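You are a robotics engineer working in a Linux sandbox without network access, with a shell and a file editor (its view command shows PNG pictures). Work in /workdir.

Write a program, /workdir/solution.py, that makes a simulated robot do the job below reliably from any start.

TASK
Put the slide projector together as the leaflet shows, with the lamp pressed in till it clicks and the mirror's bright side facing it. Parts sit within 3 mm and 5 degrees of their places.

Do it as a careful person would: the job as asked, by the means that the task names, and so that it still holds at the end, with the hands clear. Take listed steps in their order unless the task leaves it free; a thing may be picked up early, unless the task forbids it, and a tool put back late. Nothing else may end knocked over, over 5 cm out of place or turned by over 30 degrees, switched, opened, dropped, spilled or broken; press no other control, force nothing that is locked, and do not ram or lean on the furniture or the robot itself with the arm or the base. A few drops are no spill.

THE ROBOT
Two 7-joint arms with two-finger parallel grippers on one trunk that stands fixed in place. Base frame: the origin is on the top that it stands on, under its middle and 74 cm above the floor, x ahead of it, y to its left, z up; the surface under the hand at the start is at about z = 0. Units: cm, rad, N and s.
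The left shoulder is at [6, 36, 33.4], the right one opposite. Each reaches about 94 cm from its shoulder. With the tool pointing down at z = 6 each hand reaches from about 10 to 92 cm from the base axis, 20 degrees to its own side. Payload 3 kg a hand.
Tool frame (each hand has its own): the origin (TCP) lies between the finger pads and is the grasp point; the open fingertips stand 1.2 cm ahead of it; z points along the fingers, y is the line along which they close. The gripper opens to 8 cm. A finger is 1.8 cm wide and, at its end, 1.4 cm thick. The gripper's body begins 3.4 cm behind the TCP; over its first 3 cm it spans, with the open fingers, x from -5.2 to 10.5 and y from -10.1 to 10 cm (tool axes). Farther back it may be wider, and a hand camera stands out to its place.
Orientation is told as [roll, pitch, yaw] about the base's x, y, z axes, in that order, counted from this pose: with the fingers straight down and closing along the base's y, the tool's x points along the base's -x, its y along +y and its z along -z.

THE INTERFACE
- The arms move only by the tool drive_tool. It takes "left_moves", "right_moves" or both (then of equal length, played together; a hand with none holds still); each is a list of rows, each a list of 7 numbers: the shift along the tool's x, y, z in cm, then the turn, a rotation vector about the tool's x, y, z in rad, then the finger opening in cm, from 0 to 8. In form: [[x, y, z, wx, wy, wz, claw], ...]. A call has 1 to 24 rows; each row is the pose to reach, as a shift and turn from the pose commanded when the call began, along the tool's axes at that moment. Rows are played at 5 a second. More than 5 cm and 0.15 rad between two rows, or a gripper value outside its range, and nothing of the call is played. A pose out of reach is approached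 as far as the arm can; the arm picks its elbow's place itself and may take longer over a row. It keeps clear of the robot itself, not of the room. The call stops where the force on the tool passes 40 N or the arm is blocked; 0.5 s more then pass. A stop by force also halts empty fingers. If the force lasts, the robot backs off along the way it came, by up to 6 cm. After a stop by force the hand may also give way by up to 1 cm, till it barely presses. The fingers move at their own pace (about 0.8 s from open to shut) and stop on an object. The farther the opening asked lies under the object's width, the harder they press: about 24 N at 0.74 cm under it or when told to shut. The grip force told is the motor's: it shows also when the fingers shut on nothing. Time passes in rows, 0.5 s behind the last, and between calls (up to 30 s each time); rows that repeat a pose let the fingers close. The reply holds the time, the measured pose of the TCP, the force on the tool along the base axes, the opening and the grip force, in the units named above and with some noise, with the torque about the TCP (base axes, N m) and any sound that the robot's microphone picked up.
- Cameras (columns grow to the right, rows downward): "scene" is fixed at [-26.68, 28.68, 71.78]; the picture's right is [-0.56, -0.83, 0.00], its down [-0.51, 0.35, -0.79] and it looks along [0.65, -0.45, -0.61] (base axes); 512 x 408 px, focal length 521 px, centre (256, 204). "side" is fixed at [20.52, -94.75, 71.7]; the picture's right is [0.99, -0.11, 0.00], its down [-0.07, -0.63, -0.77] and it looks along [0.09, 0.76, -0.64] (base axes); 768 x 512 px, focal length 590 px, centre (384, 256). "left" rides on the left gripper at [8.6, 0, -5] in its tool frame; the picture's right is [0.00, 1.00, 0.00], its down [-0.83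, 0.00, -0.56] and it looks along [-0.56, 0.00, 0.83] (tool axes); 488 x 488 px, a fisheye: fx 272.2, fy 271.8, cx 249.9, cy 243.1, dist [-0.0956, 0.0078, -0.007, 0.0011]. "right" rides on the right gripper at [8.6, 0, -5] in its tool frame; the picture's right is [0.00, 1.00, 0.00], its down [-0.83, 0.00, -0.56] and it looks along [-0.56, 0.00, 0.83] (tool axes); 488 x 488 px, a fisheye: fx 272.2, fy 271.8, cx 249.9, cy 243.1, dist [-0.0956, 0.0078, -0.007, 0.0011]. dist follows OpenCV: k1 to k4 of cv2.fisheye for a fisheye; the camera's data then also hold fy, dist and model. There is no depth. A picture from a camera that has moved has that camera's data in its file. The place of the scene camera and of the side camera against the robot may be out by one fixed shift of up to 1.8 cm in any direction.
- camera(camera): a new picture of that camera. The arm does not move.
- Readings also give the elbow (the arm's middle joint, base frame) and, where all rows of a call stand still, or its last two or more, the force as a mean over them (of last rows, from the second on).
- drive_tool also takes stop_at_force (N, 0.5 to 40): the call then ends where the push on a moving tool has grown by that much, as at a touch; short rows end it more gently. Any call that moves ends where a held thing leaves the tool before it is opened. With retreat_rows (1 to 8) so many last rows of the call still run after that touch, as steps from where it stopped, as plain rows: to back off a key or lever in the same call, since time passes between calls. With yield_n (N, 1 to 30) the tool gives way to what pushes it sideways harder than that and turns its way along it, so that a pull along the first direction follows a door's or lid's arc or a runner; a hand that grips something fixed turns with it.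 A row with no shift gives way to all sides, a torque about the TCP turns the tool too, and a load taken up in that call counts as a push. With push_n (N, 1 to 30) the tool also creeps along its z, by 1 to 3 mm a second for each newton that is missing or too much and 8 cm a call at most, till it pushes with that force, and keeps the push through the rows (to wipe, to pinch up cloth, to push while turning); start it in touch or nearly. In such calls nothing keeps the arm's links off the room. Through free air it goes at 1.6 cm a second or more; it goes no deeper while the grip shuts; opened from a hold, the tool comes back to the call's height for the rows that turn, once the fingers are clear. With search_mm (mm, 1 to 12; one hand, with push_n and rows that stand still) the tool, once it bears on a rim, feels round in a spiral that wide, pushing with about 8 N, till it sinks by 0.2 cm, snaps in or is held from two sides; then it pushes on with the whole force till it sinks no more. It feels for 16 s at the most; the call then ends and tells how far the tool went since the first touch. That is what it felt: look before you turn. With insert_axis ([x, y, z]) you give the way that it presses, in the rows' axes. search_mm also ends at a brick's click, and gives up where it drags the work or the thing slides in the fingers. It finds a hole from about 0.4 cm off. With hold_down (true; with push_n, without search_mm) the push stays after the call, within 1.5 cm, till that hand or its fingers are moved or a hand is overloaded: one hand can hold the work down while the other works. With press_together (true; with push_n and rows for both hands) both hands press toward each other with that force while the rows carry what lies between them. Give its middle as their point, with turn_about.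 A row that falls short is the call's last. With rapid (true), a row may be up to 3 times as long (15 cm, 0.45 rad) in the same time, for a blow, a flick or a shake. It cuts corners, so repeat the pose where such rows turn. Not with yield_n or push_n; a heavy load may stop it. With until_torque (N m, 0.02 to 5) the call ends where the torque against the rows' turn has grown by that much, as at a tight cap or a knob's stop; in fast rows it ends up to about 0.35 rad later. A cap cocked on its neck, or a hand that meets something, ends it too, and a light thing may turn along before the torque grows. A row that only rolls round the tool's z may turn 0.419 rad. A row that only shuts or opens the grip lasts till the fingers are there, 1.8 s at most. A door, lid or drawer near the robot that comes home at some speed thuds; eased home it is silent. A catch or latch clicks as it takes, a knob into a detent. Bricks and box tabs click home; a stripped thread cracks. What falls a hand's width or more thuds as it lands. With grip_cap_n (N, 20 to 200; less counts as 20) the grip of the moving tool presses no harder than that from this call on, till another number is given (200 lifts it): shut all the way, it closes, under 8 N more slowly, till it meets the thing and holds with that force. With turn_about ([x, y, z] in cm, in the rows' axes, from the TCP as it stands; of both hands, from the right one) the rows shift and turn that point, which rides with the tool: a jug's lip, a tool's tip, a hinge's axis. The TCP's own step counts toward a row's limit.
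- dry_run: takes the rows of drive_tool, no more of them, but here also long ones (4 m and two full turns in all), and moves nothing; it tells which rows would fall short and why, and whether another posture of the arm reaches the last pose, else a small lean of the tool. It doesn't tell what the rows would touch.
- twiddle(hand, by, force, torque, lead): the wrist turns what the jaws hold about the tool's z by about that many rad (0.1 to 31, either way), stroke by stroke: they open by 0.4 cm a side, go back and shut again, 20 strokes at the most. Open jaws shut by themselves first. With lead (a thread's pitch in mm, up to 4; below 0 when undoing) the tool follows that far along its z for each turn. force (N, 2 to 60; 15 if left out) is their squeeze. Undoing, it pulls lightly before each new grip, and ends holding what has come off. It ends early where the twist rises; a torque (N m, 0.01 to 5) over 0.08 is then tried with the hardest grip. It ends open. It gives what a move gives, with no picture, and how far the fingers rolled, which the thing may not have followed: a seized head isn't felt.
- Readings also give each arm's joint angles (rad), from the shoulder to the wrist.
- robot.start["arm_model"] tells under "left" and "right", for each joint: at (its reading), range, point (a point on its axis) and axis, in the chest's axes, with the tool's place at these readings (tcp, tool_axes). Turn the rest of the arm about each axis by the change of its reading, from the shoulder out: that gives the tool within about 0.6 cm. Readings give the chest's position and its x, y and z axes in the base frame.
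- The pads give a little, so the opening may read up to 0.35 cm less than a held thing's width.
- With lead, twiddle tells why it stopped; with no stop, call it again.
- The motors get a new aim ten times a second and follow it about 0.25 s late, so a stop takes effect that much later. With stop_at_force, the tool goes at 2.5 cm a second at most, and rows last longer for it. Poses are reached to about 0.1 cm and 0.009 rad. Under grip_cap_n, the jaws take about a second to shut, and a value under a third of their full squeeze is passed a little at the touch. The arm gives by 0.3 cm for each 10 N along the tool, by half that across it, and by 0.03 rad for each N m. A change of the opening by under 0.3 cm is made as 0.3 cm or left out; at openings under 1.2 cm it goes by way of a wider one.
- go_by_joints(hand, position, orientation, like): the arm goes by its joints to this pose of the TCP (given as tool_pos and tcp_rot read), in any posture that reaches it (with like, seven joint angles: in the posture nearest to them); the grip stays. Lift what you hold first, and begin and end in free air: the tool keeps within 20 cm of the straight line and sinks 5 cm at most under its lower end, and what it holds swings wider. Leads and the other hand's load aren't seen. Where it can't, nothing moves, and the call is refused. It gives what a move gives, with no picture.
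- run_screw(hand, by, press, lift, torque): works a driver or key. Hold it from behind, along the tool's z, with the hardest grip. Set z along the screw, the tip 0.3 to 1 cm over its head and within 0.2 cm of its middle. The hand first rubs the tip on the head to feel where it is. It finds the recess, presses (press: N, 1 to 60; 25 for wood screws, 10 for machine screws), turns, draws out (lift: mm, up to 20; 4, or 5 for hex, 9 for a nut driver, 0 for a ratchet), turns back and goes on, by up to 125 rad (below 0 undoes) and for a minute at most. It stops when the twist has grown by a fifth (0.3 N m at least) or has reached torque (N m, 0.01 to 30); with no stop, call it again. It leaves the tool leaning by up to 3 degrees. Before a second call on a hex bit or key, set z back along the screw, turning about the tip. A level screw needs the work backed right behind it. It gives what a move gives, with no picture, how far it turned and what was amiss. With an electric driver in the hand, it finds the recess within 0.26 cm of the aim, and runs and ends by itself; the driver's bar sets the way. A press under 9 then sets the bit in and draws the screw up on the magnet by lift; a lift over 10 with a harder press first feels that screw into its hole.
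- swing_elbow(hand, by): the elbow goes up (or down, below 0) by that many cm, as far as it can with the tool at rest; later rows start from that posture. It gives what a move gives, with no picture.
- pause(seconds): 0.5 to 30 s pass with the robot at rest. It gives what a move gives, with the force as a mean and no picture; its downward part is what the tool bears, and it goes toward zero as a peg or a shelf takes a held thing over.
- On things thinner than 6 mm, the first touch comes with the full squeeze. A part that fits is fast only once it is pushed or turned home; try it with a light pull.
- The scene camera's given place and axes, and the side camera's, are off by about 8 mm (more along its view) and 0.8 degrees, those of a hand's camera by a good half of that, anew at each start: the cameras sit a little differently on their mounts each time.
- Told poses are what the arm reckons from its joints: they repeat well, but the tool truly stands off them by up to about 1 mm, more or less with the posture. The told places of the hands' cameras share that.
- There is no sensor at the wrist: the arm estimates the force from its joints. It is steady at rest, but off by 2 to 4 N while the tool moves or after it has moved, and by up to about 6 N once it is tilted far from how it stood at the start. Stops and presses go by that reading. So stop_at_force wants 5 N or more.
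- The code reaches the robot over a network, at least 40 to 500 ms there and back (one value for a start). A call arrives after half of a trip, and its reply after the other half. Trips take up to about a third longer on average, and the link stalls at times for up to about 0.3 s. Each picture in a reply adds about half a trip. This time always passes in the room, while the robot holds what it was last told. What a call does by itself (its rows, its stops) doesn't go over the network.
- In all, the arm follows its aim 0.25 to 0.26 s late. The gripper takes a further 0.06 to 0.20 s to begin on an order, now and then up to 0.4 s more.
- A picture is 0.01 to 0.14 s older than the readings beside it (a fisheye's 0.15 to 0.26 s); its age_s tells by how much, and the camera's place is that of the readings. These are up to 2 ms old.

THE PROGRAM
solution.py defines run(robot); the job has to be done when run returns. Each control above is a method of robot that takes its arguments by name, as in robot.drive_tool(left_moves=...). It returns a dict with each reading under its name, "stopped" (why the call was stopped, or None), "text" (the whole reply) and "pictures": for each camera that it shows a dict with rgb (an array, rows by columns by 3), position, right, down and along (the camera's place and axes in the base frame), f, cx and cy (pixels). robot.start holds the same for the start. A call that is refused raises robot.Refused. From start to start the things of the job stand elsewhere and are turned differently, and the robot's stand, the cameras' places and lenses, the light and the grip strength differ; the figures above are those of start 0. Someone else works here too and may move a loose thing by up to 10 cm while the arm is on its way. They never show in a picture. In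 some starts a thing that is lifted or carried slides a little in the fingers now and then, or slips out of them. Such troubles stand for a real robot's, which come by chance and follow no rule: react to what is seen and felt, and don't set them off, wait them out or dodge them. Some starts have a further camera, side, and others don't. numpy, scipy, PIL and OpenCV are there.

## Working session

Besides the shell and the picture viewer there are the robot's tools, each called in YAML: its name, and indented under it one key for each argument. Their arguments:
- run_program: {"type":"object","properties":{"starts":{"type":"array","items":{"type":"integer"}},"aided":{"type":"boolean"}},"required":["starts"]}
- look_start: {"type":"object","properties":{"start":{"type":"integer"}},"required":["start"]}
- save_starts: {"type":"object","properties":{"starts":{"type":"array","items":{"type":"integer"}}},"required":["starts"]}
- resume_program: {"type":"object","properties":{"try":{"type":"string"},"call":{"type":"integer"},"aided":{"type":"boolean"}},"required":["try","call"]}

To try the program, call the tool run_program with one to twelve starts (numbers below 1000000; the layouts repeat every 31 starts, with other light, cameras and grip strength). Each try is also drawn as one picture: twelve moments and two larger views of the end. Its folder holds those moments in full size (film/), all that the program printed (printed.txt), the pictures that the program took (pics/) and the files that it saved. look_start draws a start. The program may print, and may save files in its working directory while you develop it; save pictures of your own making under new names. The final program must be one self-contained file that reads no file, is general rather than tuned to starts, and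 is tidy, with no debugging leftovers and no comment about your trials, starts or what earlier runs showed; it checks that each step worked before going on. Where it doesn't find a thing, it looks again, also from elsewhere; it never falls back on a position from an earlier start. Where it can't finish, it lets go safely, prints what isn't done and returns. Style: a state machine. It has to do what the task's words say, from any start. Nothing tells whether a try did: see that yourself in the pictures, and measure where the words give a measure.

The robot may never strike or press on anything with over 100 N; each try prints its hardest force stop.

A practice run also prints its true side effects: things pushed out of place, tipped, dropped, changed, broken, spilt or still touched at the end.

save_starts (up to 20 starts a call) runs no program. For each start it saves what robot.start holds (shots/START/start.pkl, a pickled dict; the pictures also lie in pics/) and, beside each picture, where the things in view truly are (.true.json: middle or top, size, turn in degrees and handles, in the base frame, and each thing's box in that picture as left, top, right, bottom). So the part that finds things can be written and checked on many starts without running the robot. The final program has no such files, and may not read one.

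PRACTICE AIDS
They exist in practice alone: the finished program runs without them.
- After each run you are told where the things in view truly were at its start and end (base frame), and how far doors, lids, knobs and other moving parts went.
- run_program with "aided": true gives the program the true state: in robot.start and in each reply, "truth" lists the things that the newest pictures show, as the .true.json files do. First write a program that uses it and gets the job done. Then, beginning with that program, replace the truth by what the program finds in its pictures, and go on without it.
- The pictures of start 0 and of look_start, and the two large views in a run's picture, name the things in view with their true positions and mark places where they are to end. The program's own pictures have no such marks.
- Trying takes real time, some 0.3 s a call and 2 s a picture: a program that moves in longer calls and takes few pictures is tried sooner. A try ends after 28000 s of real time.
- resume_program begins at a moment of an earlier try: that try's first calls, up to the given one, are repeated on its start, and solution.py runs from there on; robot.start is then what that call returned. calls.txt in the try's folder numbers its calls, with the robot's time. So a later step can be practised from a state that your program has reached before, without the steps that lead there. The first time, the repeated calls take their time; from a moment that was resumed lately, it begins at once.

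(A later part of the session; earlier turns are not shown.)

```bash
cd /workdir && ls && cat src/00_head.py && cat src/10_kin.py
```

```text
ba.py
base.py
cal0_left.npy
cal0_left2.npy
cal0_right.npy
cam.py
exp1.py
exp2.py
exp3.py
exp4.py
expbase.py
fitlab.py
kin0.py
lib.py
ls_true.py
pics
runs
shots
solution.py
src
start0
t1.py
t2.py
t3.py
t4.py
t5.py
t6.py
t7.py
t8.py
view
"""Assemble the slide projector with two 7-joint arms (units: cm, rad, N)."""
import itertools
import math

import cv2
import numpy as np
from scipy import ndimage
from scipy.spatial.transform import Rotation

EX, EY, EZ = np.eye(3)


# --------------------------------------------------------------------------
# Geometry: poses are 4 x 4 matrices in the base frame
# --------------------------------------------------------------------------

def unit(v):
    v = np.asarray(v, float)
    return v / (np.linalg.norm(v, axis=-1, keepdims=True) + 1e-12)


def pose(position=(0, 0, 0), rotation=None):
    T = np.eye(4)
    T[:3, 3] = position
    if rotation is not None:
        T[:3, :3] = rotation
    return T


def shift(x=0.0, y=0.0, z=0.0):
    return pose((x, y, z))


def turn(axis, angle):
    return pose(rotation=Rotation.from_rotvec(unit(axis) * angle).as_matrix())


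def twist(x):
    """Pose from a shift and a rotation vector."""
    return pose(x[:3], Rotation.from_rotvec(x[3:6]).as_matrix())


def untwist(T):
    return np.r_[T[:3, 3], Rotation.from_matrix(T[:3, :3]).as_rotvec()]


def inv(T):
    return pose(-T[:3, 3] @ T[:3, :3], T[:3, :3].T)


def apply(T, points):
    return np.asarray(points, float) @ T[:3, :3].T + T[:3, 3]


def frame(position, z, x_hint):
    """Pose with this z axis, and its x axis as near to x_hint as can be."""
    z = unit(z)
    y = unit(np.cross(z, x_hint))
    return pose(position, np.column_stack([np.cross(y, z), y, z]))


def between(A, B, s):
    """The pose at fraction s of the straight way from A to B."""
    return A @ twist(s * untwist(inv(A) @ B))


def gap(A, B):
    """Distance and angle between two poses."""
    x = untwist(inv(A) @ B)
    return np.linalg.norm(x[:3]), np.linalg.norm(x[3:])


def heading(v):
    return math.atan2(v[1], v[0])


def flat(x, y, z, yaw):
    return shift(x, y, z) @ turn(EZ, yaw)


def boxes(*spans):
    """Boxes from (x0, x1, y0, y1, z0, z1): their poses and their half sizes."""
    spans = np.array(spans, float).reshape(-1, 3, 2)
    return (np.array([pose(c) for c in spans.mean(2)]).reshape(-1, 4, 4),
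            np.abs(spans[..., 1] - spans[..., 0]) / 2)


def moved(T, solid):
    return T @ solid[0], solid[1]


def joined(solids):
    solids = [boxes()] + list(solids)
    return np.concatenate([s[0] for s in solids]), np.concatenate([s[1] for s in solids])


def point_gaps(points, solid):
    """Distance of each point from the nearest box, negative inside."""
    frames, half = solid
    local = np.einsum('...bi,bij->...bj', points[..., None, :] - frames[:, :3, 3],
                      frames[:, :3, :3], optimize=True)
    d = np.abs(local) - half
    return (np.linalg.norm(np.maximum(d, 0), axis=-1) + np.minimum(d.max(-1), 0)).min(-1)


def box_gaps(poses, solid, obstacles, far=4.0):
    """Least gap (up to far) between a solid at each pose and the obstacles."""
    A = poses[:, None] @ solid[0]
    B, half_b = obstacles
    local = np.einsum('nabi,bij->nabj', A[:, :, None, :3, 3] - B[:, :3, 3], B[:, :3, :3], optimize=True)
    rough = np.linalg.norm(np.maximum(np.abs(local) - half_b, 0), axis=-1)
    n, a, b = np.nonzero(rough - np.linalg.norm(solid[1], axis=1)[:, None] < far)
    gaps = np.full(len(poses), far)
    if len(n):
        R = B[b, :3, :3].transpose(0, 2, 1) @ A[n, a, :3, :3]
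        t, ha, hb, size = local[n, a, b], solid[1][a], half_b[b], np.abs(R)
        best = np.maximum(
            (np.abs(t) - hb - np.einsum('kij,kj->ki', size, ha)).max(1),
            (np.abs(np.einsum('ki,kij->kj', t, R)) - ha - np.einsum('ki,kij->kj', hb, size)).max(1))
        for i, j in itertools.product(range(3), repeat=2):
            i1, i2, j1, j2 = (i + 1) % 3, (i + 2) % 3, (j + 1) % 3, (j + 2) % 3
            apart = (np.abs(t[:, i2] * R[:, i1, j] - t[:, i1] * R[:, i2, j])
                     - hb[:, i1] * size[:, i2, j] - hb[:, i2] * size[:, i1, j]
                     - ha[:, j1] * size[:, i, j2] - ha[:, j2] * size[:, i, j1])
            length = np.hypot(R[:, i1, j], R[:, i2, j])
            best = np.maximum(best, np.where(length > 0.02, apart / (length + 1e-9), -np.inf))
        np.minimum.at(gaps, n, best)
    return gaps


# --------------------------------------------------------------------------
# The robot's body
# --------------------------------------------------------------------------

TOOL_DOWN = pose(rotation=np.diag([-1.0, 1.0, -1.0]))
HAND_CAMERA = frame((8.6, 0, -5), (-0.5603, 0, 0.8283), EY)

# Per joint: link length, offset along the joint, twist (modified Denavit-Hartenberg).
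LINKS = [(0, 0, 0), (0, 0, -90), (0, 31.6, 90), (8.25, 0, 90), (-8.25, 38.4, -90), (0, 0, 90), (8.8, 20.7, 90)]
JOINT_ZERO = np.array([0, 0, 0, 0, 0, math.pi, math.pi])

# Balls that cover the arm: link, centre in the link's frame, radius.
ARM_BALLS = np.array([
    (0, 0, -7, 0, 6.2), (0, 0, -3, -5, 6.2), (0, 0, 0, -12, 6.2), (0, 0, 0, -18, 6.2),
    (1, 0, 0, 7, 6.2), (1, 0, -6, 3, 6.2), (1, 0, -12, 0, 6.2), (1, 0, -18, 0, 6.2),
    (2, 1, 1, -7, 6.2), (2, 8.25, 5.5, 0, 6), (3, 0, 0, 5.5, 6), (3, -7, 6, 1, 6),
    (3, -8.25, 11, 0, 6), (4, 0, 0, -22, 6), (4, 0, 5, -17, 4.5), (4, 0, 8, -12, 3.6),
    (4, 0, 9, -7, 3.6), (4, 0, 8, 0, 5.2), (4, 0, 3, 0, 5.2), (5, 0, 0, 0.5, 5.2),
    (5, 8.8, 3.5, 0, 5), (5, 8.8, -1.5, 0, 5), (6, 0, 0, -14, 4.8)])


def hand_solid(opening):
    """The gripper in the tool frame: fingertips, fingers, body, brackets and camera."""
    w = opening / 2
    fingers = [(-0.9, 0.9, s * w, s * (w + 1.45), -0.9, 1.2) for s in (-1, 1)]
    fingers += [(-1.05, 1.05, s * (w + 0.5), s * (w + 2.0), -1.9, -0.9) for s in (-1, 1)]
    fingers += [(-1.1, 1.1, s * (w + 1.0), s * (w + 2.65), -3.4, -1.9) for s in (-1, 1)]
    body = boxes((-2.1, 2.1, -10.2, 10.2, -7, -3.4), (-3.2, 3.2, -10.4, 10.2, -12.5, -7),
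                 (-5.3, -2, -1.9, 1.9, -8.2, -4.3), (3, 8.5, -1, 1, -10, -6),
                 (-4.4, 4.4, -4.4, 9.2, -16, -11.5))
    camera = moved(HAND_CAMERA, boxes((-2, 2, -1.8, 1.8, -3, 0.5)))
    return joined([boxes(*fingers), body, camera])


class Chain:
    """Kinematics of one arm; the methods take stacks of joint vectors."""

    def __init__(self, side, start):
        model = start['arm_model'][side]
        mirror = -1 if side == 'left' else 1
        self.sign = np.array([mirror, 1, mirror, -1, mirror, -1, mirror])
        self.shoulder = np.add(start['chest position'], model['point'][0])
        self.low, self.high = np.array(model['range']).T

    def links(self, q):
        angles = np.asarray(q, float) * self.sign + JOINT_ZERO
        T, frames = pose(self.shoulder), []
        for k, (a, d, alpha) in enumerate(LINKS):
            spin = np.tile(np.eye(4), angles.shape[:-1] + (1, 1))
            spin[..., 0, 0] = spin[..., 1, 1] = np.cos(angles[..., k])
            spin[..., 1, 0] = np.sin(angles[..., k])
            spin[..., 0, 1] = -spin[..., 1, 0]
            ca, sa = math.cos(math.radians(alpha)), math.sin(math.radians(alpha))
            T = T @ np.array([[1, 0, 0, a], [0, ca, -sa, -sa * d], [0, sa, ca, ca * d], [0, 0, 0, 1]]) @ spin
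            frames.append(T)
        return np.stack(frames, -3)

    def tool(self, q):
        return self.links(q)[..., 6, :, :]

    def balls(self, q):
        F = self.links(q)[..., ARM_BALLS[:, 0].astype(int), :, :]
        return np.einsum('...bij,bj->...bi', F[..., :3, :3], ARM_BALLS[:, 1:4]) + F[..., :3, 3]

    def slack(self, q):
        """How far the joints are from their limits."""
        return np.minimum(q - self.low, self.high - q).min(-1)

    def postures(self, T, samples=200):
        """Joint vectors that reach the tool pose, sampled along the last joint."""
        last = np.linspace(self.low[6] + 0.1, self.high[6] - 0.1, samples)
        angle = np.tile(last * self.sign[6] + math.pi, 2)[:, None]
        branch = np.repeat([1.0, -1.0], samples)[:, None]
        x, y, z, p = T[:3].T
        x6 = np.cos(angle) * x - np.sin(angle) * y
        z6 = np.sin(angle) * x + np.cos(angle) * y
        back = self.shoulder - (p - 20.7 * z - 8.8 * x6)
        span = np.linalg.norm(back, axis=1, keepdims=True)
        upper, fore = math.hypot(31.6, 8.25), math.hypot(38.4, 8.25)
        with np.errstate(invalid='ignore'):
            inner = np.arccos((upper ** 2 + fore ** 2 - span ** 2) / (2 * upper * fore))
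            lean = np.arccos((fore ** 2 + span ** 2 - upper ** 2) / (2 * fore * span)) + math.atan2(8.25, 38.4)
            a, b = (back * x6).sum(1, keepdims=True), -(back @ z)[:, None]
            sixth = np.arctan2(a, b) + branch * np.arccos(-span * np.cos(lean) / np.hypot(a, b))
        fourth = math.pi + math.atan2(8.25, 31.6) + math.atan2(8.25, 38.4) - inner
        z5 = np.sin(sixth) * x6 - np.cos(sixth) * z
        z4 = unit(np.cross(back, z5))
        x4 = np.cross(z5, z4)
        fifth = np.arctan2((z6 * x4).sum(1), (z6 * z4).sum(1))
        x3 = np.cos(fourth) * x4 + np.sin(fourth) * z5
        z3 = np.cos(fourth) * z5 - np.sin(fourth) * x4
        found = []
        for s in (1, -1):
            first = np.arctan2(s * z3[:, 1], s * z3[:, 0])
            z2 = np.stack([-np.sin(first), np.cos(first), 0 * first], 1)
            third = np.arctan2((z2 * x3).sum(1), -(z2 * z4).sum(1))
            found.append(np.column_stack([first, s * np.arccos(np.clip(z3[:, 2], -1, 1)), third,
                                          -fourth, fifth, sixth, angle]))
        q = (np.concatenate(found) - JOINT_ZERO) * self.sign
        middle = (self.low + self.high) / 2
        q = (q[np.isfinite(q).all(1)] - middle + math.pi) % math.tau - math.pi + middle
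        return q[self.slack(q) > 0]

    def follow(self, q, T):
        """Joint vectors along the tool's straight way to T, with the least joint motion."""
        q = np.array(q, float)
        begin = self.tool(q)
        distance, angle = gap(begin, T)
        count = max(1, math.ceil(max(distance / 1.5, angle / 0.1)))
        path = []
        for k in range(1, count + 1):
            goal = between(begin, T, k / count)
            for _ in range(2):
                F = self.links(q)
                axes = F[:, :3, 2] * self.sign[:, None]
                J = np.vstack([np.cross(axes, F[6, :3, 3] - F[:, :3, 3]).T / 30, axes.T])
                error = np.r_[(goal - F[6])[:3, 3] / 30, untwist(goal @ inv(F[6]))[3:]]
                q = q + J.T @ np.linalg.solve(J @ J.T + 1e-4 * np.eye(6), error)
            path.append(q)
        reached = gap(self.tool(q), T)[0] < 0.1
        return np.array(path) if reached else None
```

```bash
cd /workdir && cat src/30_arm.py && cat exp4.py && cat cam.py ba.py fitlab.py t3.py
```

```text
# --------------------------------------------------------------------------
# Moving an arm
# --------------------------------------------------------------------------

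class Trouble(Exception):
    """A step went wrong; the job looks again and goes on."""


class Stuck(Exception):
    """The job can't be finished."""


def robot_stand():
    """The arms' feet and the mast between them."""
    solids = [boxes((-13, 9.5, -5.5, 5.5, 0, 12)),
              moved(shift(1, 0, 8) @ turn(EY, -0.205), boxes((-3, 3, -2.5, 2.5, 0, 100)))]
    for y in (-36, 36):
        solids.append(boxes((-10, 6, y - 9.6, y + 9.6, 0, 4), (-8, 6, y - 7.5, y + 7.5, 4, 14)))
        solids += [moved(flat(6, y, 0, k * math.pi / 4), boxes((-7.3, 7.3, -3.1, 3.1, 0, 14))) for k in range(4)]
    return joined(solids)


STAND = robot_stand()
TABLE = boxes((-50, 120, -130, 80, -10, 0))
# The room around the table is not surveyed, so the arms stay within these bounds.
FENCE = joined([boxes((-90, 130, 47.5, 70, 0, 150), (-90, -34, -130, 70, 0, 150),
                      (-90, 130, -130, -100, 0, 150), (88, 130, -130, 70, 0, 150))])
PARKED = {'left': np.array([0.35, -0.75, 0.0, 2.25, 0.0, 1.6, -0.5]),
          'right': np.array([-0.5, -0.75, 0.0, 2.25, 0.0, 1.6, -0.5])}


class Arm:
    """One arm: its readings, its camera, and moves that keep clear of what is known."""

    def __init__(self, robot, side):
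        self.robot, self.side = robot, side
        self.chain = Chain(side, robot.start)
        self.other = None
        self.opening = 8.0
        self.held, self.grip = None, None
        self.mount = np.eye(4)
        self.read(robot.start)
        self.aim = self.tool

    def read(self, reply):
        get = lambda name: np.array(reply[f'{self.side}_{name}'], float)
        self.tool = pose(get('tool_pos'), Rotation.from_euler('xyz', get('tcp_rot')).as_matrix()) @ TOOL_DOWN
        self.joints, self.force = get('joint angles'), get('wrist_force')
        self.width = float(get('grip_width'))
        self.reply = reply

    # Planning

    def solid(self, opening=None):
        """The hand and its load, in the tool frame."""
        load = [moved(self.grip, self.held.kind.solid)] if self.held else []
        return joined([hand_solid(self.width if opening is None else opening)] + load)

    def room(self, q, obstacles, solid=None):
        """Clearance of each posture; with a solid, that of the hand counts too."""
        q = np.atleast_2d(q)
        balls, radii = self.chain.balls(q), ARM_BALLS[:, 4]
        around = joined([obstacles, STAND, TABLE, FENCE, moved(self.other.tool, self.other.solid())])
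        gaps = (point_gaps(balls[:, 5:], around) - radii[5:]).min(1)
        others = self.other.chain.balls(self.other.joints)
        apart = np.linalg.norm(balls[:, 4:, None] - others, axis=-1) - radii[4:, None] - radii
        gaps = np.minimum(gaps, apart.min((1, 2)) - 2)
        apart = np.linalg.norm(balls[:, 15:, None] - balls[:, None, :7], axis=-1) - radii[15:, None] - radii[:7]
        gaps = np.minimum(gaps, apart.min((1, 2)))
        tools = self.chain.tool(q)
        near = np.concatenate([balls[:, :8], np.broadcast_to(others, balls.shape)], 1)
        near = np.einsum('nbi,nij->nbj', near - tools[:, None, :3, 3], tools[:, :3, :3])
        hand = hand_solid(8) if solid is None else solid
        gaps = np.minimum(gaps, (point_gaps(near, hand) - np.r_[radii[:8], radii + 2]).min(1))
        return gaps if solid is None else np.minimum(gaps, box_gaps(tools, solid, around))

    def strain(self, q, near=None):
        """How awkward postures are: near a limit, twisted, stretched, or far from another."""
        slack = np.minimum(q - self.chain.low, self.chain.high - q)
        cost = (np.maximum(0.4 - slack, 0) ** 2).sum(-1) * 12 + 0.35 * q[..., 2] ** 2 + 0.1 * q[..., 4] ** 2
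        cost += 0.3 * np.maximum(np.abs(q[..., 0]) - 1.3, 0) ** 2 + 4 * np.maximum(1.1 - q[..., 3], 0) ** 2
        return cost if near is None else cost + 0.08 * ((q - near) ** 2).sum(-1)

    def posture_for(self, T, obstacles, near=None, solid=None):
        """The easiest clear posture at a tool pose and its cost, or None."""
        q = self.chain.postures(T)
        q = q[(self.chain.slack(q) > 0.06) & (q[:, 3] > 0.75)]
        if not len(q):
            return None
        cost = self.strain(q, near)
        order = np.argsort(cost)
        order = order[np.unique((np.linspace(0, 1, 20) ** 2 * (len(order) - 1)).astype(int))]
        gaps = self.room(q[order], obstacles, solid)
        cost = np.where(gaps > 1.0, cost[order] + 0.4 * np.maximum(3.5 - gaps, 0), np.inf)
        best = np.argmin(cost)
        return (q[order[best]], cost[best]) if np.isfinite(cost[best]) else None

    def route(self, goal, obstacles):
        """Way points in joint space to a posture (two random trees, then short cuts)."""
        solid = self.solid()
        margin = min(2.0, self.room([self.joints, goal], obstacles, solid).min() - 0.25)

        def free(a, b):
            steps = np.linspace(0, 1, 2 + int(np.abs(b - a).max() / 0.035))[:, None]
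            return all(self.room(a + part * (b - a), obstacles, solid).min() > margin
                       for part in (steps[len(steps) // 2::8], steps))

        if free(self.joints, goal):
            return [goal]
        random = np.random.default_rng(0)
        trees = [[(self.joints, None)], [(goal, None)]]
        for k in range(500):
            side = k % 2
            middle = (self.joints, goal)[side] + random.uniform(0, 0.6) * (goal - self.joints) * (1 - 2 * side)
            spread = 0.08 + k / 350
            sample = middle + spread * (random.normal(size=7) + [0, -1.5, 0, -0.5, 0, 1, 0])
            sample = np.clip(sample, self.chain.low + 0.1, self.chain.high - 0.1)
            nodes = [min(tree, key=lambda node: np.linalg.norm(node[0] - sample)) for tree in trees]
            if not free(nodes[side][0], sample):
                continue
            trees[side].append((sample, nodes[side]))
            if free(sample, nodes[1 - side][0]):
                path = [sample]
                for end, node in zip((0, 1), nodes):
                    while node:
                        path.insert(end * len(path), node[0])
                        node = node[1]
                short, at = [], 0
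                while at < len(path) - 1:
                    at = next(n for n in range(len(path) - 1, at, -1) if n == at + 1 or free(path[at], path[n]))
                    short.append(path[at])
                return short
        raise Trouble(f'the {self.side} arm finds no clear way')

    # Acting

    def travel(self, goal, obstacles):
        """Go by the joints to a posture."""
        for point in self.route(goal, obstacles):
            begin = self.joints
            count = math.ceil((np.abs(point - begin) / [0.9, 0.9, 0.9, 0.9, 1.2, 1.2, 2.4]).max())
            for k in range(1, count + 1):
                self.go_by_joints(begin + (point - begin) * k / count)

    def go_by_joints(self, q):
        T = self.chain.tool(q)
        angles = Rotation.from_matrix((T @ TOOL_DOWN)[:3, :3]).as_euler('xyz')
        try:
            self.read(self.robot.go_by_joints(hand=self.side, position=T[:3, 3].tolist(),
                                              orientation=angles.tolist(), like=q.tolist()))
        except self.robot.Refused as refusal:
            raise Trouble(f'the {self.side} arm refuses a move: {refusal}') from None
        self.aim = T
        if self.reply['stopped'] or gap(T, self.tool)[0] > 1:
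            self.aim = self.tool
            raise Trouble(f'the {self.side} arm was stopped: {self.reply["stopped"]}')

    def drive(self, goal, opening=None, step=3.0, rest=0, **options):
        """Move the tool straight to a pose; tell whether it got there."""
        if opening is not None:
            self.opening = float(opening)
        while True:
            x = untwist(inv(self.aim) @ goal)
            count = max(1, math.ceil(max(np.linalg.norm(x[:3]) / step, np.linalg.norm(x[3:]) / 0.12)))
            rows = [(x * min(k, count) / count).tolist() + [self.opening] for k in range(1, count + rest + 1)][:24]
            self.read(self.robot.drive_tool(**{f'{self.side}_moves': rows}, **options))
            self.aim = self.aim @ twist(np.array(rows[-1][:6]))
            if self.reply['stopped'] or gap(self.aim, self.tool)[0] > 1:
                self.aim = self.tool
                return False
            if count <= 24:
                return True

    def look(self):
        """A picture from the hand's camera, taken at rest."""
        self.drive(self.aim)
        picture = self.robot.camera(camera=self.side)['pictures'][self.side]
        return View(self, picture)


import pickle
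np.set_printoptions(precision=3,suppress=True,linewidth=200)
def View(arm,pic):
    global N
    pickle.dump(dict(pic=pic,side=arm.side,tool=arm.tool,q=arm.joints,oq=arm.other.joints,width=arm.width,truth=list(TRUTH.values())),open(f'v{N:02d}_{TAG}.pkl','wb')); N+=1
N=0; TAG=''; TRUTH={}
class Spy:
    def __init__(s,r): s.r=r; s.start=r.start; s.Refused=r.Refused; s.note(r.start)
    def note(s,rep):
        for t in rep.get('truth',[]):
            if 'size' in t:
                k=t['name']
                if k=='condenser lens' and k in TRUTH and np.linalg.norm(np.subtract(TRUTH[k]['centre'],t['centre']))>4: k+='2'
                if k in TRUTH and np.linalg.norm(np.subtract(TRUTH[k]['centre'],t['centre']))>.5: print('MOVED',k,TRUTH[k],t)
                TRUTH[k]=t
    def __getattr__(s,n):
        def f(**kw):
            rep=getattr(s.r,n)(**kw); s.note(rep); return rep
        return f
def viewpose(target,dist,yaw,pitch,roll=0):
    R=turn(EZ,yaw)@turn(EY,pitch)@turn(EX,roll)@TOOL_DOWN
    return pose(target)@R@inv(HAND_CAMERA@shift(0,0,dist))
def run(robot):
    global TAG
    robot=Spy(robot)
    L,R=Arm(robot,'left'),Arm(robot,'right'); L.other,R.other=R,L
    for a in (L,R): a.drive(shift(0,0,max(0,37-a.tool[2,3]))@a.aim,step=4.5)
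    obs=boxes((-20,80,-100,50,0,12),(36,80,-60,20,0,28))
    def view(a,target,dist,opts):
        best=None
        for k,(yaw,pitch) in enumerate(opts):
            p=a.posture_for(viewpose(target,dist,yaw,pitch),obs,a.joints,a.solid())
            if p and (best is None or p[1]+.4*k<best[1]): best=(p[0],p[1]+.4*k,yaw,pitch)
        if best is None: print('no view',a.side,target,opts); return
        try: a.travel(best[0],obs)
        except Trouble as e: print('TROUBLE',e); return
        print(a.side,TAG,best[1:],a.joints,a.joints-best[0],a.reply['t']); a.look()
    R.travel(PARKED['right'],obs)
    TAG='survey'
    for tg,yaw in (((34,20,0),-.3),((34,-4,0),-.3)): view(L,tg,44,[(yaw,.4),(yaw,.3)])
    L.travel(PARKED['left'],obs)
    for tg,yaw in (((34,-56,0),0),((34,-28,0),0)): view(R,tg,44,[(yaw,.4),(yaw,.3)])
    bed=np.array(TRUTH['projector bed']['centre']); lf=TRUTH['projector leaflet']
    obs=joined([boxes((-20,80,-100,50,0,11.5)),moved(flat(*lf['centre'][:2],0,math.radians(lf['yaw']+90))@shift(-9.65,0,0)@turn(EY,.47),boxes((-.5,15,-21.5,21.5,0,30.2)))])
    def calib(a,yaws):
        for yaw in yaws: view(a,bed,22,[(yaw,.15),(yaw,0),(yaw,-.2),(yaw+.3,.1),(yaw-.3,.1),(yaw,-.4)])
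    def close(a,name):
        if name not in TRUTH: print('not seen',name); return
        c=np.array(TRUTH[name]['centre']); az=heading(c-a.chain.shoulder)
        for yaw in (az-.7,az+.7): view(a,c,22,[(yaw,.1),(yaw,-.2),(yaw+.4,.1),(yaw-.4,.1),(yaw,.4),(yaw+3.14,-.3),(yaw+3.14,0),(yaw+1.5,0),(yaw-1.5,0)])
    TAG='bed'; calib(R,(0,1.57,-1.2))
    TAG='hood'; close(R,'lamp hood')
    TAG='barrel'; close(R,'lens barrel')
    R.travel(PARKED['right'],obs)
    TAG='bed'; calib(L,(-1.57,0,-3.0))
    TAG='lamp'; close(L,'projector lamp')
    TAG='plates'; view(L,bed+[0,27,1],24,[(-1.57,0),(-1.57,.3)]); view(L,bed+[0,27,1],24,[(-.6,0.1),(-.6,.3)])
import numpy as np, cv2, pickle
def load(f):
    r=pickle.load(open(f,'rb'))
    return list(r['pictures'].values())[0]
def axes(c): return np.array([c['right'],c['down'],c['along']],float)
def project(c,P):
    Q=(np.asarray(P,float)-c['position'])@axes(c).T
    if c.get('model')=='fisheye':
        r=np.hypot(Q[...,0],Q[...,1])+1e-9; th=np.arctan2(r,Q[...,2]); k=c['dist']; t2=th*th
        d=th*(1+t2*(k[0]+t2*(k[1]+t2*(k[2]+t2*k[3]))))
        return np.stack([c['f']*d*Q[...,0]/r+c['cx'],c['fy']*d*Q[...,1]/r+c['cy']],-1)
    return np.stack([c['f']*Q[...,0]/Q[...,2]+c['cx'],c['f']*Q[...,1]/Q[...,2]+c['cy']],-1)
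def ray(c,uv):
    uv=np.asarray(uv,float)
    x=(uv[...,0]-c['cx'])/c['f']; y=(uv[...,1]-c['cy'])/c.get('fy',c['f'])
    if c.get('model')=='fisheye':
        d=np.hypot(x,y)+1e-9; th=d.copy(); k=c['dist']
        for _ in range(20):
            t2=th*th; th=d/(1+t2*(k[0]+t2*(k[1]+t2*(k[2]+t2*k[3]))))
        v=np.stack([np.sin(th)*x/d,np.sin(th)*y/d,np.cos(th)],-1)
    else:
        v=np.stack([x,y,np.ones_like(x)],-1); v/=np.linalg.norm(v,axis=-1,keepdims=True)
    return v@axes(c)
def rectify(c,o,u,v,w,h,res):
    a,b=np.meshgrid((np.arange(int(w*res))+.5)/res,(np.arange(int(h*res))+.5)/res)
    P=np.array(o)+a[...,None]*np.array(u)+b[...,None]*np.array(v)
    m=project(c,P).astype(np.float32)
    return cv2.remap(c['rgb'],m[...,0],m[...,1],cv2.INTER_CUBIC)
def pinhole(c,target,fov,size=700,up=(0,0,1)):
    a=np.array(target,float)-c['position']; a/=np.linalg.norm(a)
    r=np.cross(a,up); r/=np.linalg.norm(r); d=np.cross(a,r)
    f=size/2/np.tan(np.radians(fov/2))
    x,y=np.meshgrid(np.arange(size)-size/2,np.arange(size)-size/2)
    P=c['position']+a+x[...,None]/f*r+y[...,None]/f*d
    m=project(c,P).astype(np.float32)
    return cv2.remap(c['rgb'],m[...,0],m[...,1],cv2.INTER_CUBIC)
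def save(f,im): cv2.imwrite(f,np.ascontiguousarray(im[...,::-1]))
def grid(ims,n):
    h=max(i.shape[0] for i in ims); w=max(i.shape[1] for i in ims)
    M=np.zeros(((len(ims)+n-1)//n*h,n*w,3),np.uint8)
    for k,i in enumerate(ims): M[k//n*h:k//n*h+i.shape[0],k%n*w:k%n*w+i.shape[1]]=i
    return M
from cam import *
from scipy.spatial.transform import Rotation as Rot
from scipy.optimize import least_squares
import itertools
def corr(c,x):
    d=dict(c); A=axes(c)
    U,_,V=np.linalg.svd(A); A=U@V
    d['position']=c['position']+np.asarray(x[:3])@A
    A2=Rot.from_rotvec(x[3:6]).as_matrix().T@A
    d['right'],d['down'],d['along']=A2
    if len(x)>6:
        d['f']=c['f']*(1+x[6]); d['fy']=c['fy']*(1+x[6]); d['dist']=np.array(c['dist'])+[x[7],0,0,0]
    return d
def matches(cs,z=1.7,box=(10,50,-45,15),res=16):
    sift=cv2.SIFT_create(contrastThreshold=0.015)
    F=[]
    for c in cs:
        im=rectify(c,[box[0],box[3],z],[1,0,0],[0,-1,0],box[1]-box[0],box[3]-box[2],res)
        kp,de=sift.detectAndCompute(cv2.cvtColor(im,cv2.COLOR_RGB2GRAY),None)
        P=np.array([[box[0]+(k.pt[0]+.5)/res,box[3]-(k.pt[1]+.5)/res,z] for k in kp])
        uv=project(c,P); ok=(np.hypot(uv[:,0]-250,uv[:,1]-243)<225)&(uv[:,1]<320)&(np.array([k.size for k in kp])<25)
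        F.append((P[ok],uv[ok],de[ok]))
    M=[]
    for i,j in itertools.combinations(range(len(cs)),2):
        D=np.sqrt(np.maximum((F[i][2]**2).sum(1)[:,None]+(F[j][2]**2).sum(1)[None]-2*F[i][2]@F[j][2].T,0))
        D[np.linalg.norm(F[i][0][:,None]-F[j][0][None],axis=2)>3]=1e4
        o=np.argsort(D,1); a=np.arange(len(D)); ok=(D[a,o[:,0]]<0.7*D[a,o[:,1]])&(D[a,o[:,0]]<230)
        if ok.sum()>3: M.append((i,j,F[i][1][ok],F[j][1][o[ok,0]]))
    return M
def res(x,cs,M):
    C=[corr(c,x) for c in cs]; out=[]
    for i,j,a,b in M:
        r1,r2=ray(C[i],a),ray(C[j],b); t=C[j]['position']-C[i]['position']
        n1=np.cross(t,r2); n2=np.cross(t,r1)
        out.append(272*(r1*n1).sum(1)/np.sqrt((n1**2).sum(1)+(n2**2).sum(1)))
    return np.concatenate(out)
def solve(cs,n=6,**kw):
    M=matches(cs,**kw); x=np.zeros(n)
    for fs in (3,1,.5):
        s=least_squares(res,x,args=(cs,M),loss='cauchy',f_scale=fs,x_scale=[.1]*3+[.01]*(n-3)); x=s.x
    r=res(x,cs,M); print('n',len(r),'median',np.median(abs(r)),'x',x.round(4))
    return x
if __name__=='__main__':
    cs=[load(f'runs/004_start0/bed{k}.pkl') for k in range(18)]
    x=solve(cs); solve(cs,8); solve(cs[::2]); solve(cs[1::2]); np.save('cal0_left.npy',x)
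    cs=[load(f'runs/003_start0/{k}.pkl') for k in [f'bed{i}' for i in range(8)]+['bar0','hood0']]
    x=solve(cs,box=(10,50,-60,10));np.save('cal0_right.npy',x)
from ba import *
def seg(a,b,step=.4,trim=0.):
    a,b=np.array(a,float),np.array(b,float); L=np.linalg.norm(b-a); t=(b-a)/L
    n=step if isinstance(step,int) else max(1,int(L/step))
    s=trim+(np.arange(n)+.5)/n*(L-2*trim)
    return a+s[:,None]*t,np.tile(t,(n,1))
def circ(c,r,n=24):
    a=np.arange(n)*2*np.pi/n
    return np.array(c)+r*np.stack([np.cos(a),np.sin(a),0*a],1),np.stack([-np.sin(a),np.cos(a),0*a],1)
def hidden(o,P,boxes):
    h=np.zeros(len(P),bool); d=o-P
    for lo,hi in boxes:
        with np.errstate(all='ignore'):
            t1=(np.array(lo)+.03-P)/d; t2=(np.array(hi)-.03-P)/d
        tn=np.minimum(t1,t2).max(1); tf=np.maximum(t1,t2).min(1)
        h|=(tn<tf)&(tf>0.01)&(tn<1)
    return h
def measure(c,P,T,L=3):
    uv=project(c,P); t=project(c,P+.05*T)-uv; t/=np.linalg.norm(t,axis=1,keepdims=True)+1e-9
    n=np.stack([t[:,1],-t[:,0]],1); s=np.arange(-L-1,L+1.01,.25)
    if 'lin' not in c: c['lin']=(c['rgb'].astype(np.float32))
    prof=0
    for k in(-1.5,0,1.5):
        q=(uv[:,None]+s[None,:,None]*n[:,None]+k*t[:,None]).astype(np.float32)
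        prof=prof+cv2.remap(c['lin'],q[...,0],q[...,1],cv2.INTER_CUBIC)/3
    g=np.linalg.norm(prof[:,6:]-prof[:,:-6],axis=2); sc=s[3:-3]
    pk=np.zeros_like(g,bool); pk[:,1:-1]=(g[:,1:-1]>=g[:,2:])&(g[:,1:-1]>g[:,:-2])
    i=np.argmax(g*pk*np.exp(-(sc/L)**2),1).clip(1,len(sc)-2); a=np.arange(len(P))
    y0,y1,y2=g[a,i-1],g[a,i],g[a,i+1]; off=sc[i]+.25*np.clip(.5*(y0-y2)/(y0-2*y1+y2-1e-9),-1,1)
    ok=pk[a,i]&(y1>10)&(np.hypot(uv[:,0]-250,uv[:,1]-243)<230)&(uv[:,1]<315)
    return uv+off[:,None]*n,n,ok,uv
from fitlab import *
import sys
cs=[load(f'runs/004_start0/bed{k}.pkl') for k in range(18)]
par=dict(x=28.7,y=-20,yaw=-np.pi/2,h=2.1,su=-8.6,sr=1.65,sz=3.2,si=1.0,rv=3.2,ri=2.95,rz=4.7,L=15.5,W=5.5)
def model(p):
    E=[]
    L,W,h=p['L'],p['W'],p['h']
    for s in(-1,1):
        E.append(('side',)+seg([-15,s*W,h],[15,s*W,h],40)); E.append(('end',)+seg([s*L,-5,h],[s*L,5,h],20))
        E.append(('rail',)+seg([-12,s*p['rv'],p['rz']],[2.5,s*p['rv'],p['rz']],20))
        E.append(('raili',)+seg([-11,s*p['ri'],p['rz']],[-6.5,s*p['ri'],p['rz']],10))
    E.append(('ring',)+circ([p['su'],0,p['sz']],p['sr']))
    return np.concatenate([e[1] for e in E]),np.concatenate([e[2] for e in E]),np.concatenate([[e[0]]*len(e[1]) for e in E])
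free=['x','y','yaw','h','su','sr','sz','rv','ri','rz']+sys.argv[1:]
x=np.r_[np.load('cal0_left.npy'),0,0,[par[k] for k in free]]
def world(x):
    p=dict(par); p.update(zip(free,x[8:])); P,T,N=model(p); R=Rot.from_euler('z',p['yaw']).as_matrix(); o=np.array([p['x'],p['y'],0])
    return P@R.T+o,T@R.T,N,R,o,P
boxes=[([-13,s*3.05-.15,2],[3.2,s*3.05+.15,4.6]) for s in(-1,1)]+[([9,-2.3,2],[13,2.3,5.7])]
for L in (5,3,2,2,1.5):
    P,T,N,R,o,Pm=world(x); obs=[]
    for c in cs:
        cc=corr(c,x[:8]); q,n,ok,uv=measure(cc,P,T,L); om=(cc['position']-o)@R
        ok&=~hidden(om,Pm,boxes)
        ok&=~((N=='side')&((om[1]-Pm[:,1])*np.sign(Pm[:,1])>-1))&~((N=='end')&((om[0]-Pm[:,0])*np.sign(Pm[:,0])>-1))
        obs.append((q,n,ok))
    def f(x):
        P=world(x)[0]
        return np.concatenate([((project(corr(c,x[:8]),P)-q)*n).sum(1)[ok] for c,(q,n,ok) in zip(cs,obs)]+[x[6:8]*float(__import__('os').environ.get('K',1e4))])
    x=least_squares(f,x,loss='cauchy',f_scale=.5,x_scale='jac').x
    r=f(x); print(len(r),np.median(abs(r)).round(3),x[:8].round(4),{k:round(float(v),3) for k,v in zip(free,x[8:])})
np.save('cal0_left2.npy',x)
P=world(x)[0]
for k,(c,(q,n,ok)) in enumerate(zip(cs,obs)):
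    def g(d): return ((project(corr(c,x[:8]),P+d)-q)*n).sum(1)[ok]
    s=least_squares(g,np.zeros(3),loss='cauchy',f_scale=.5); print(k,ok.sum(),s.x.round(3),np.median(abs(s.fun)).round(2))
```

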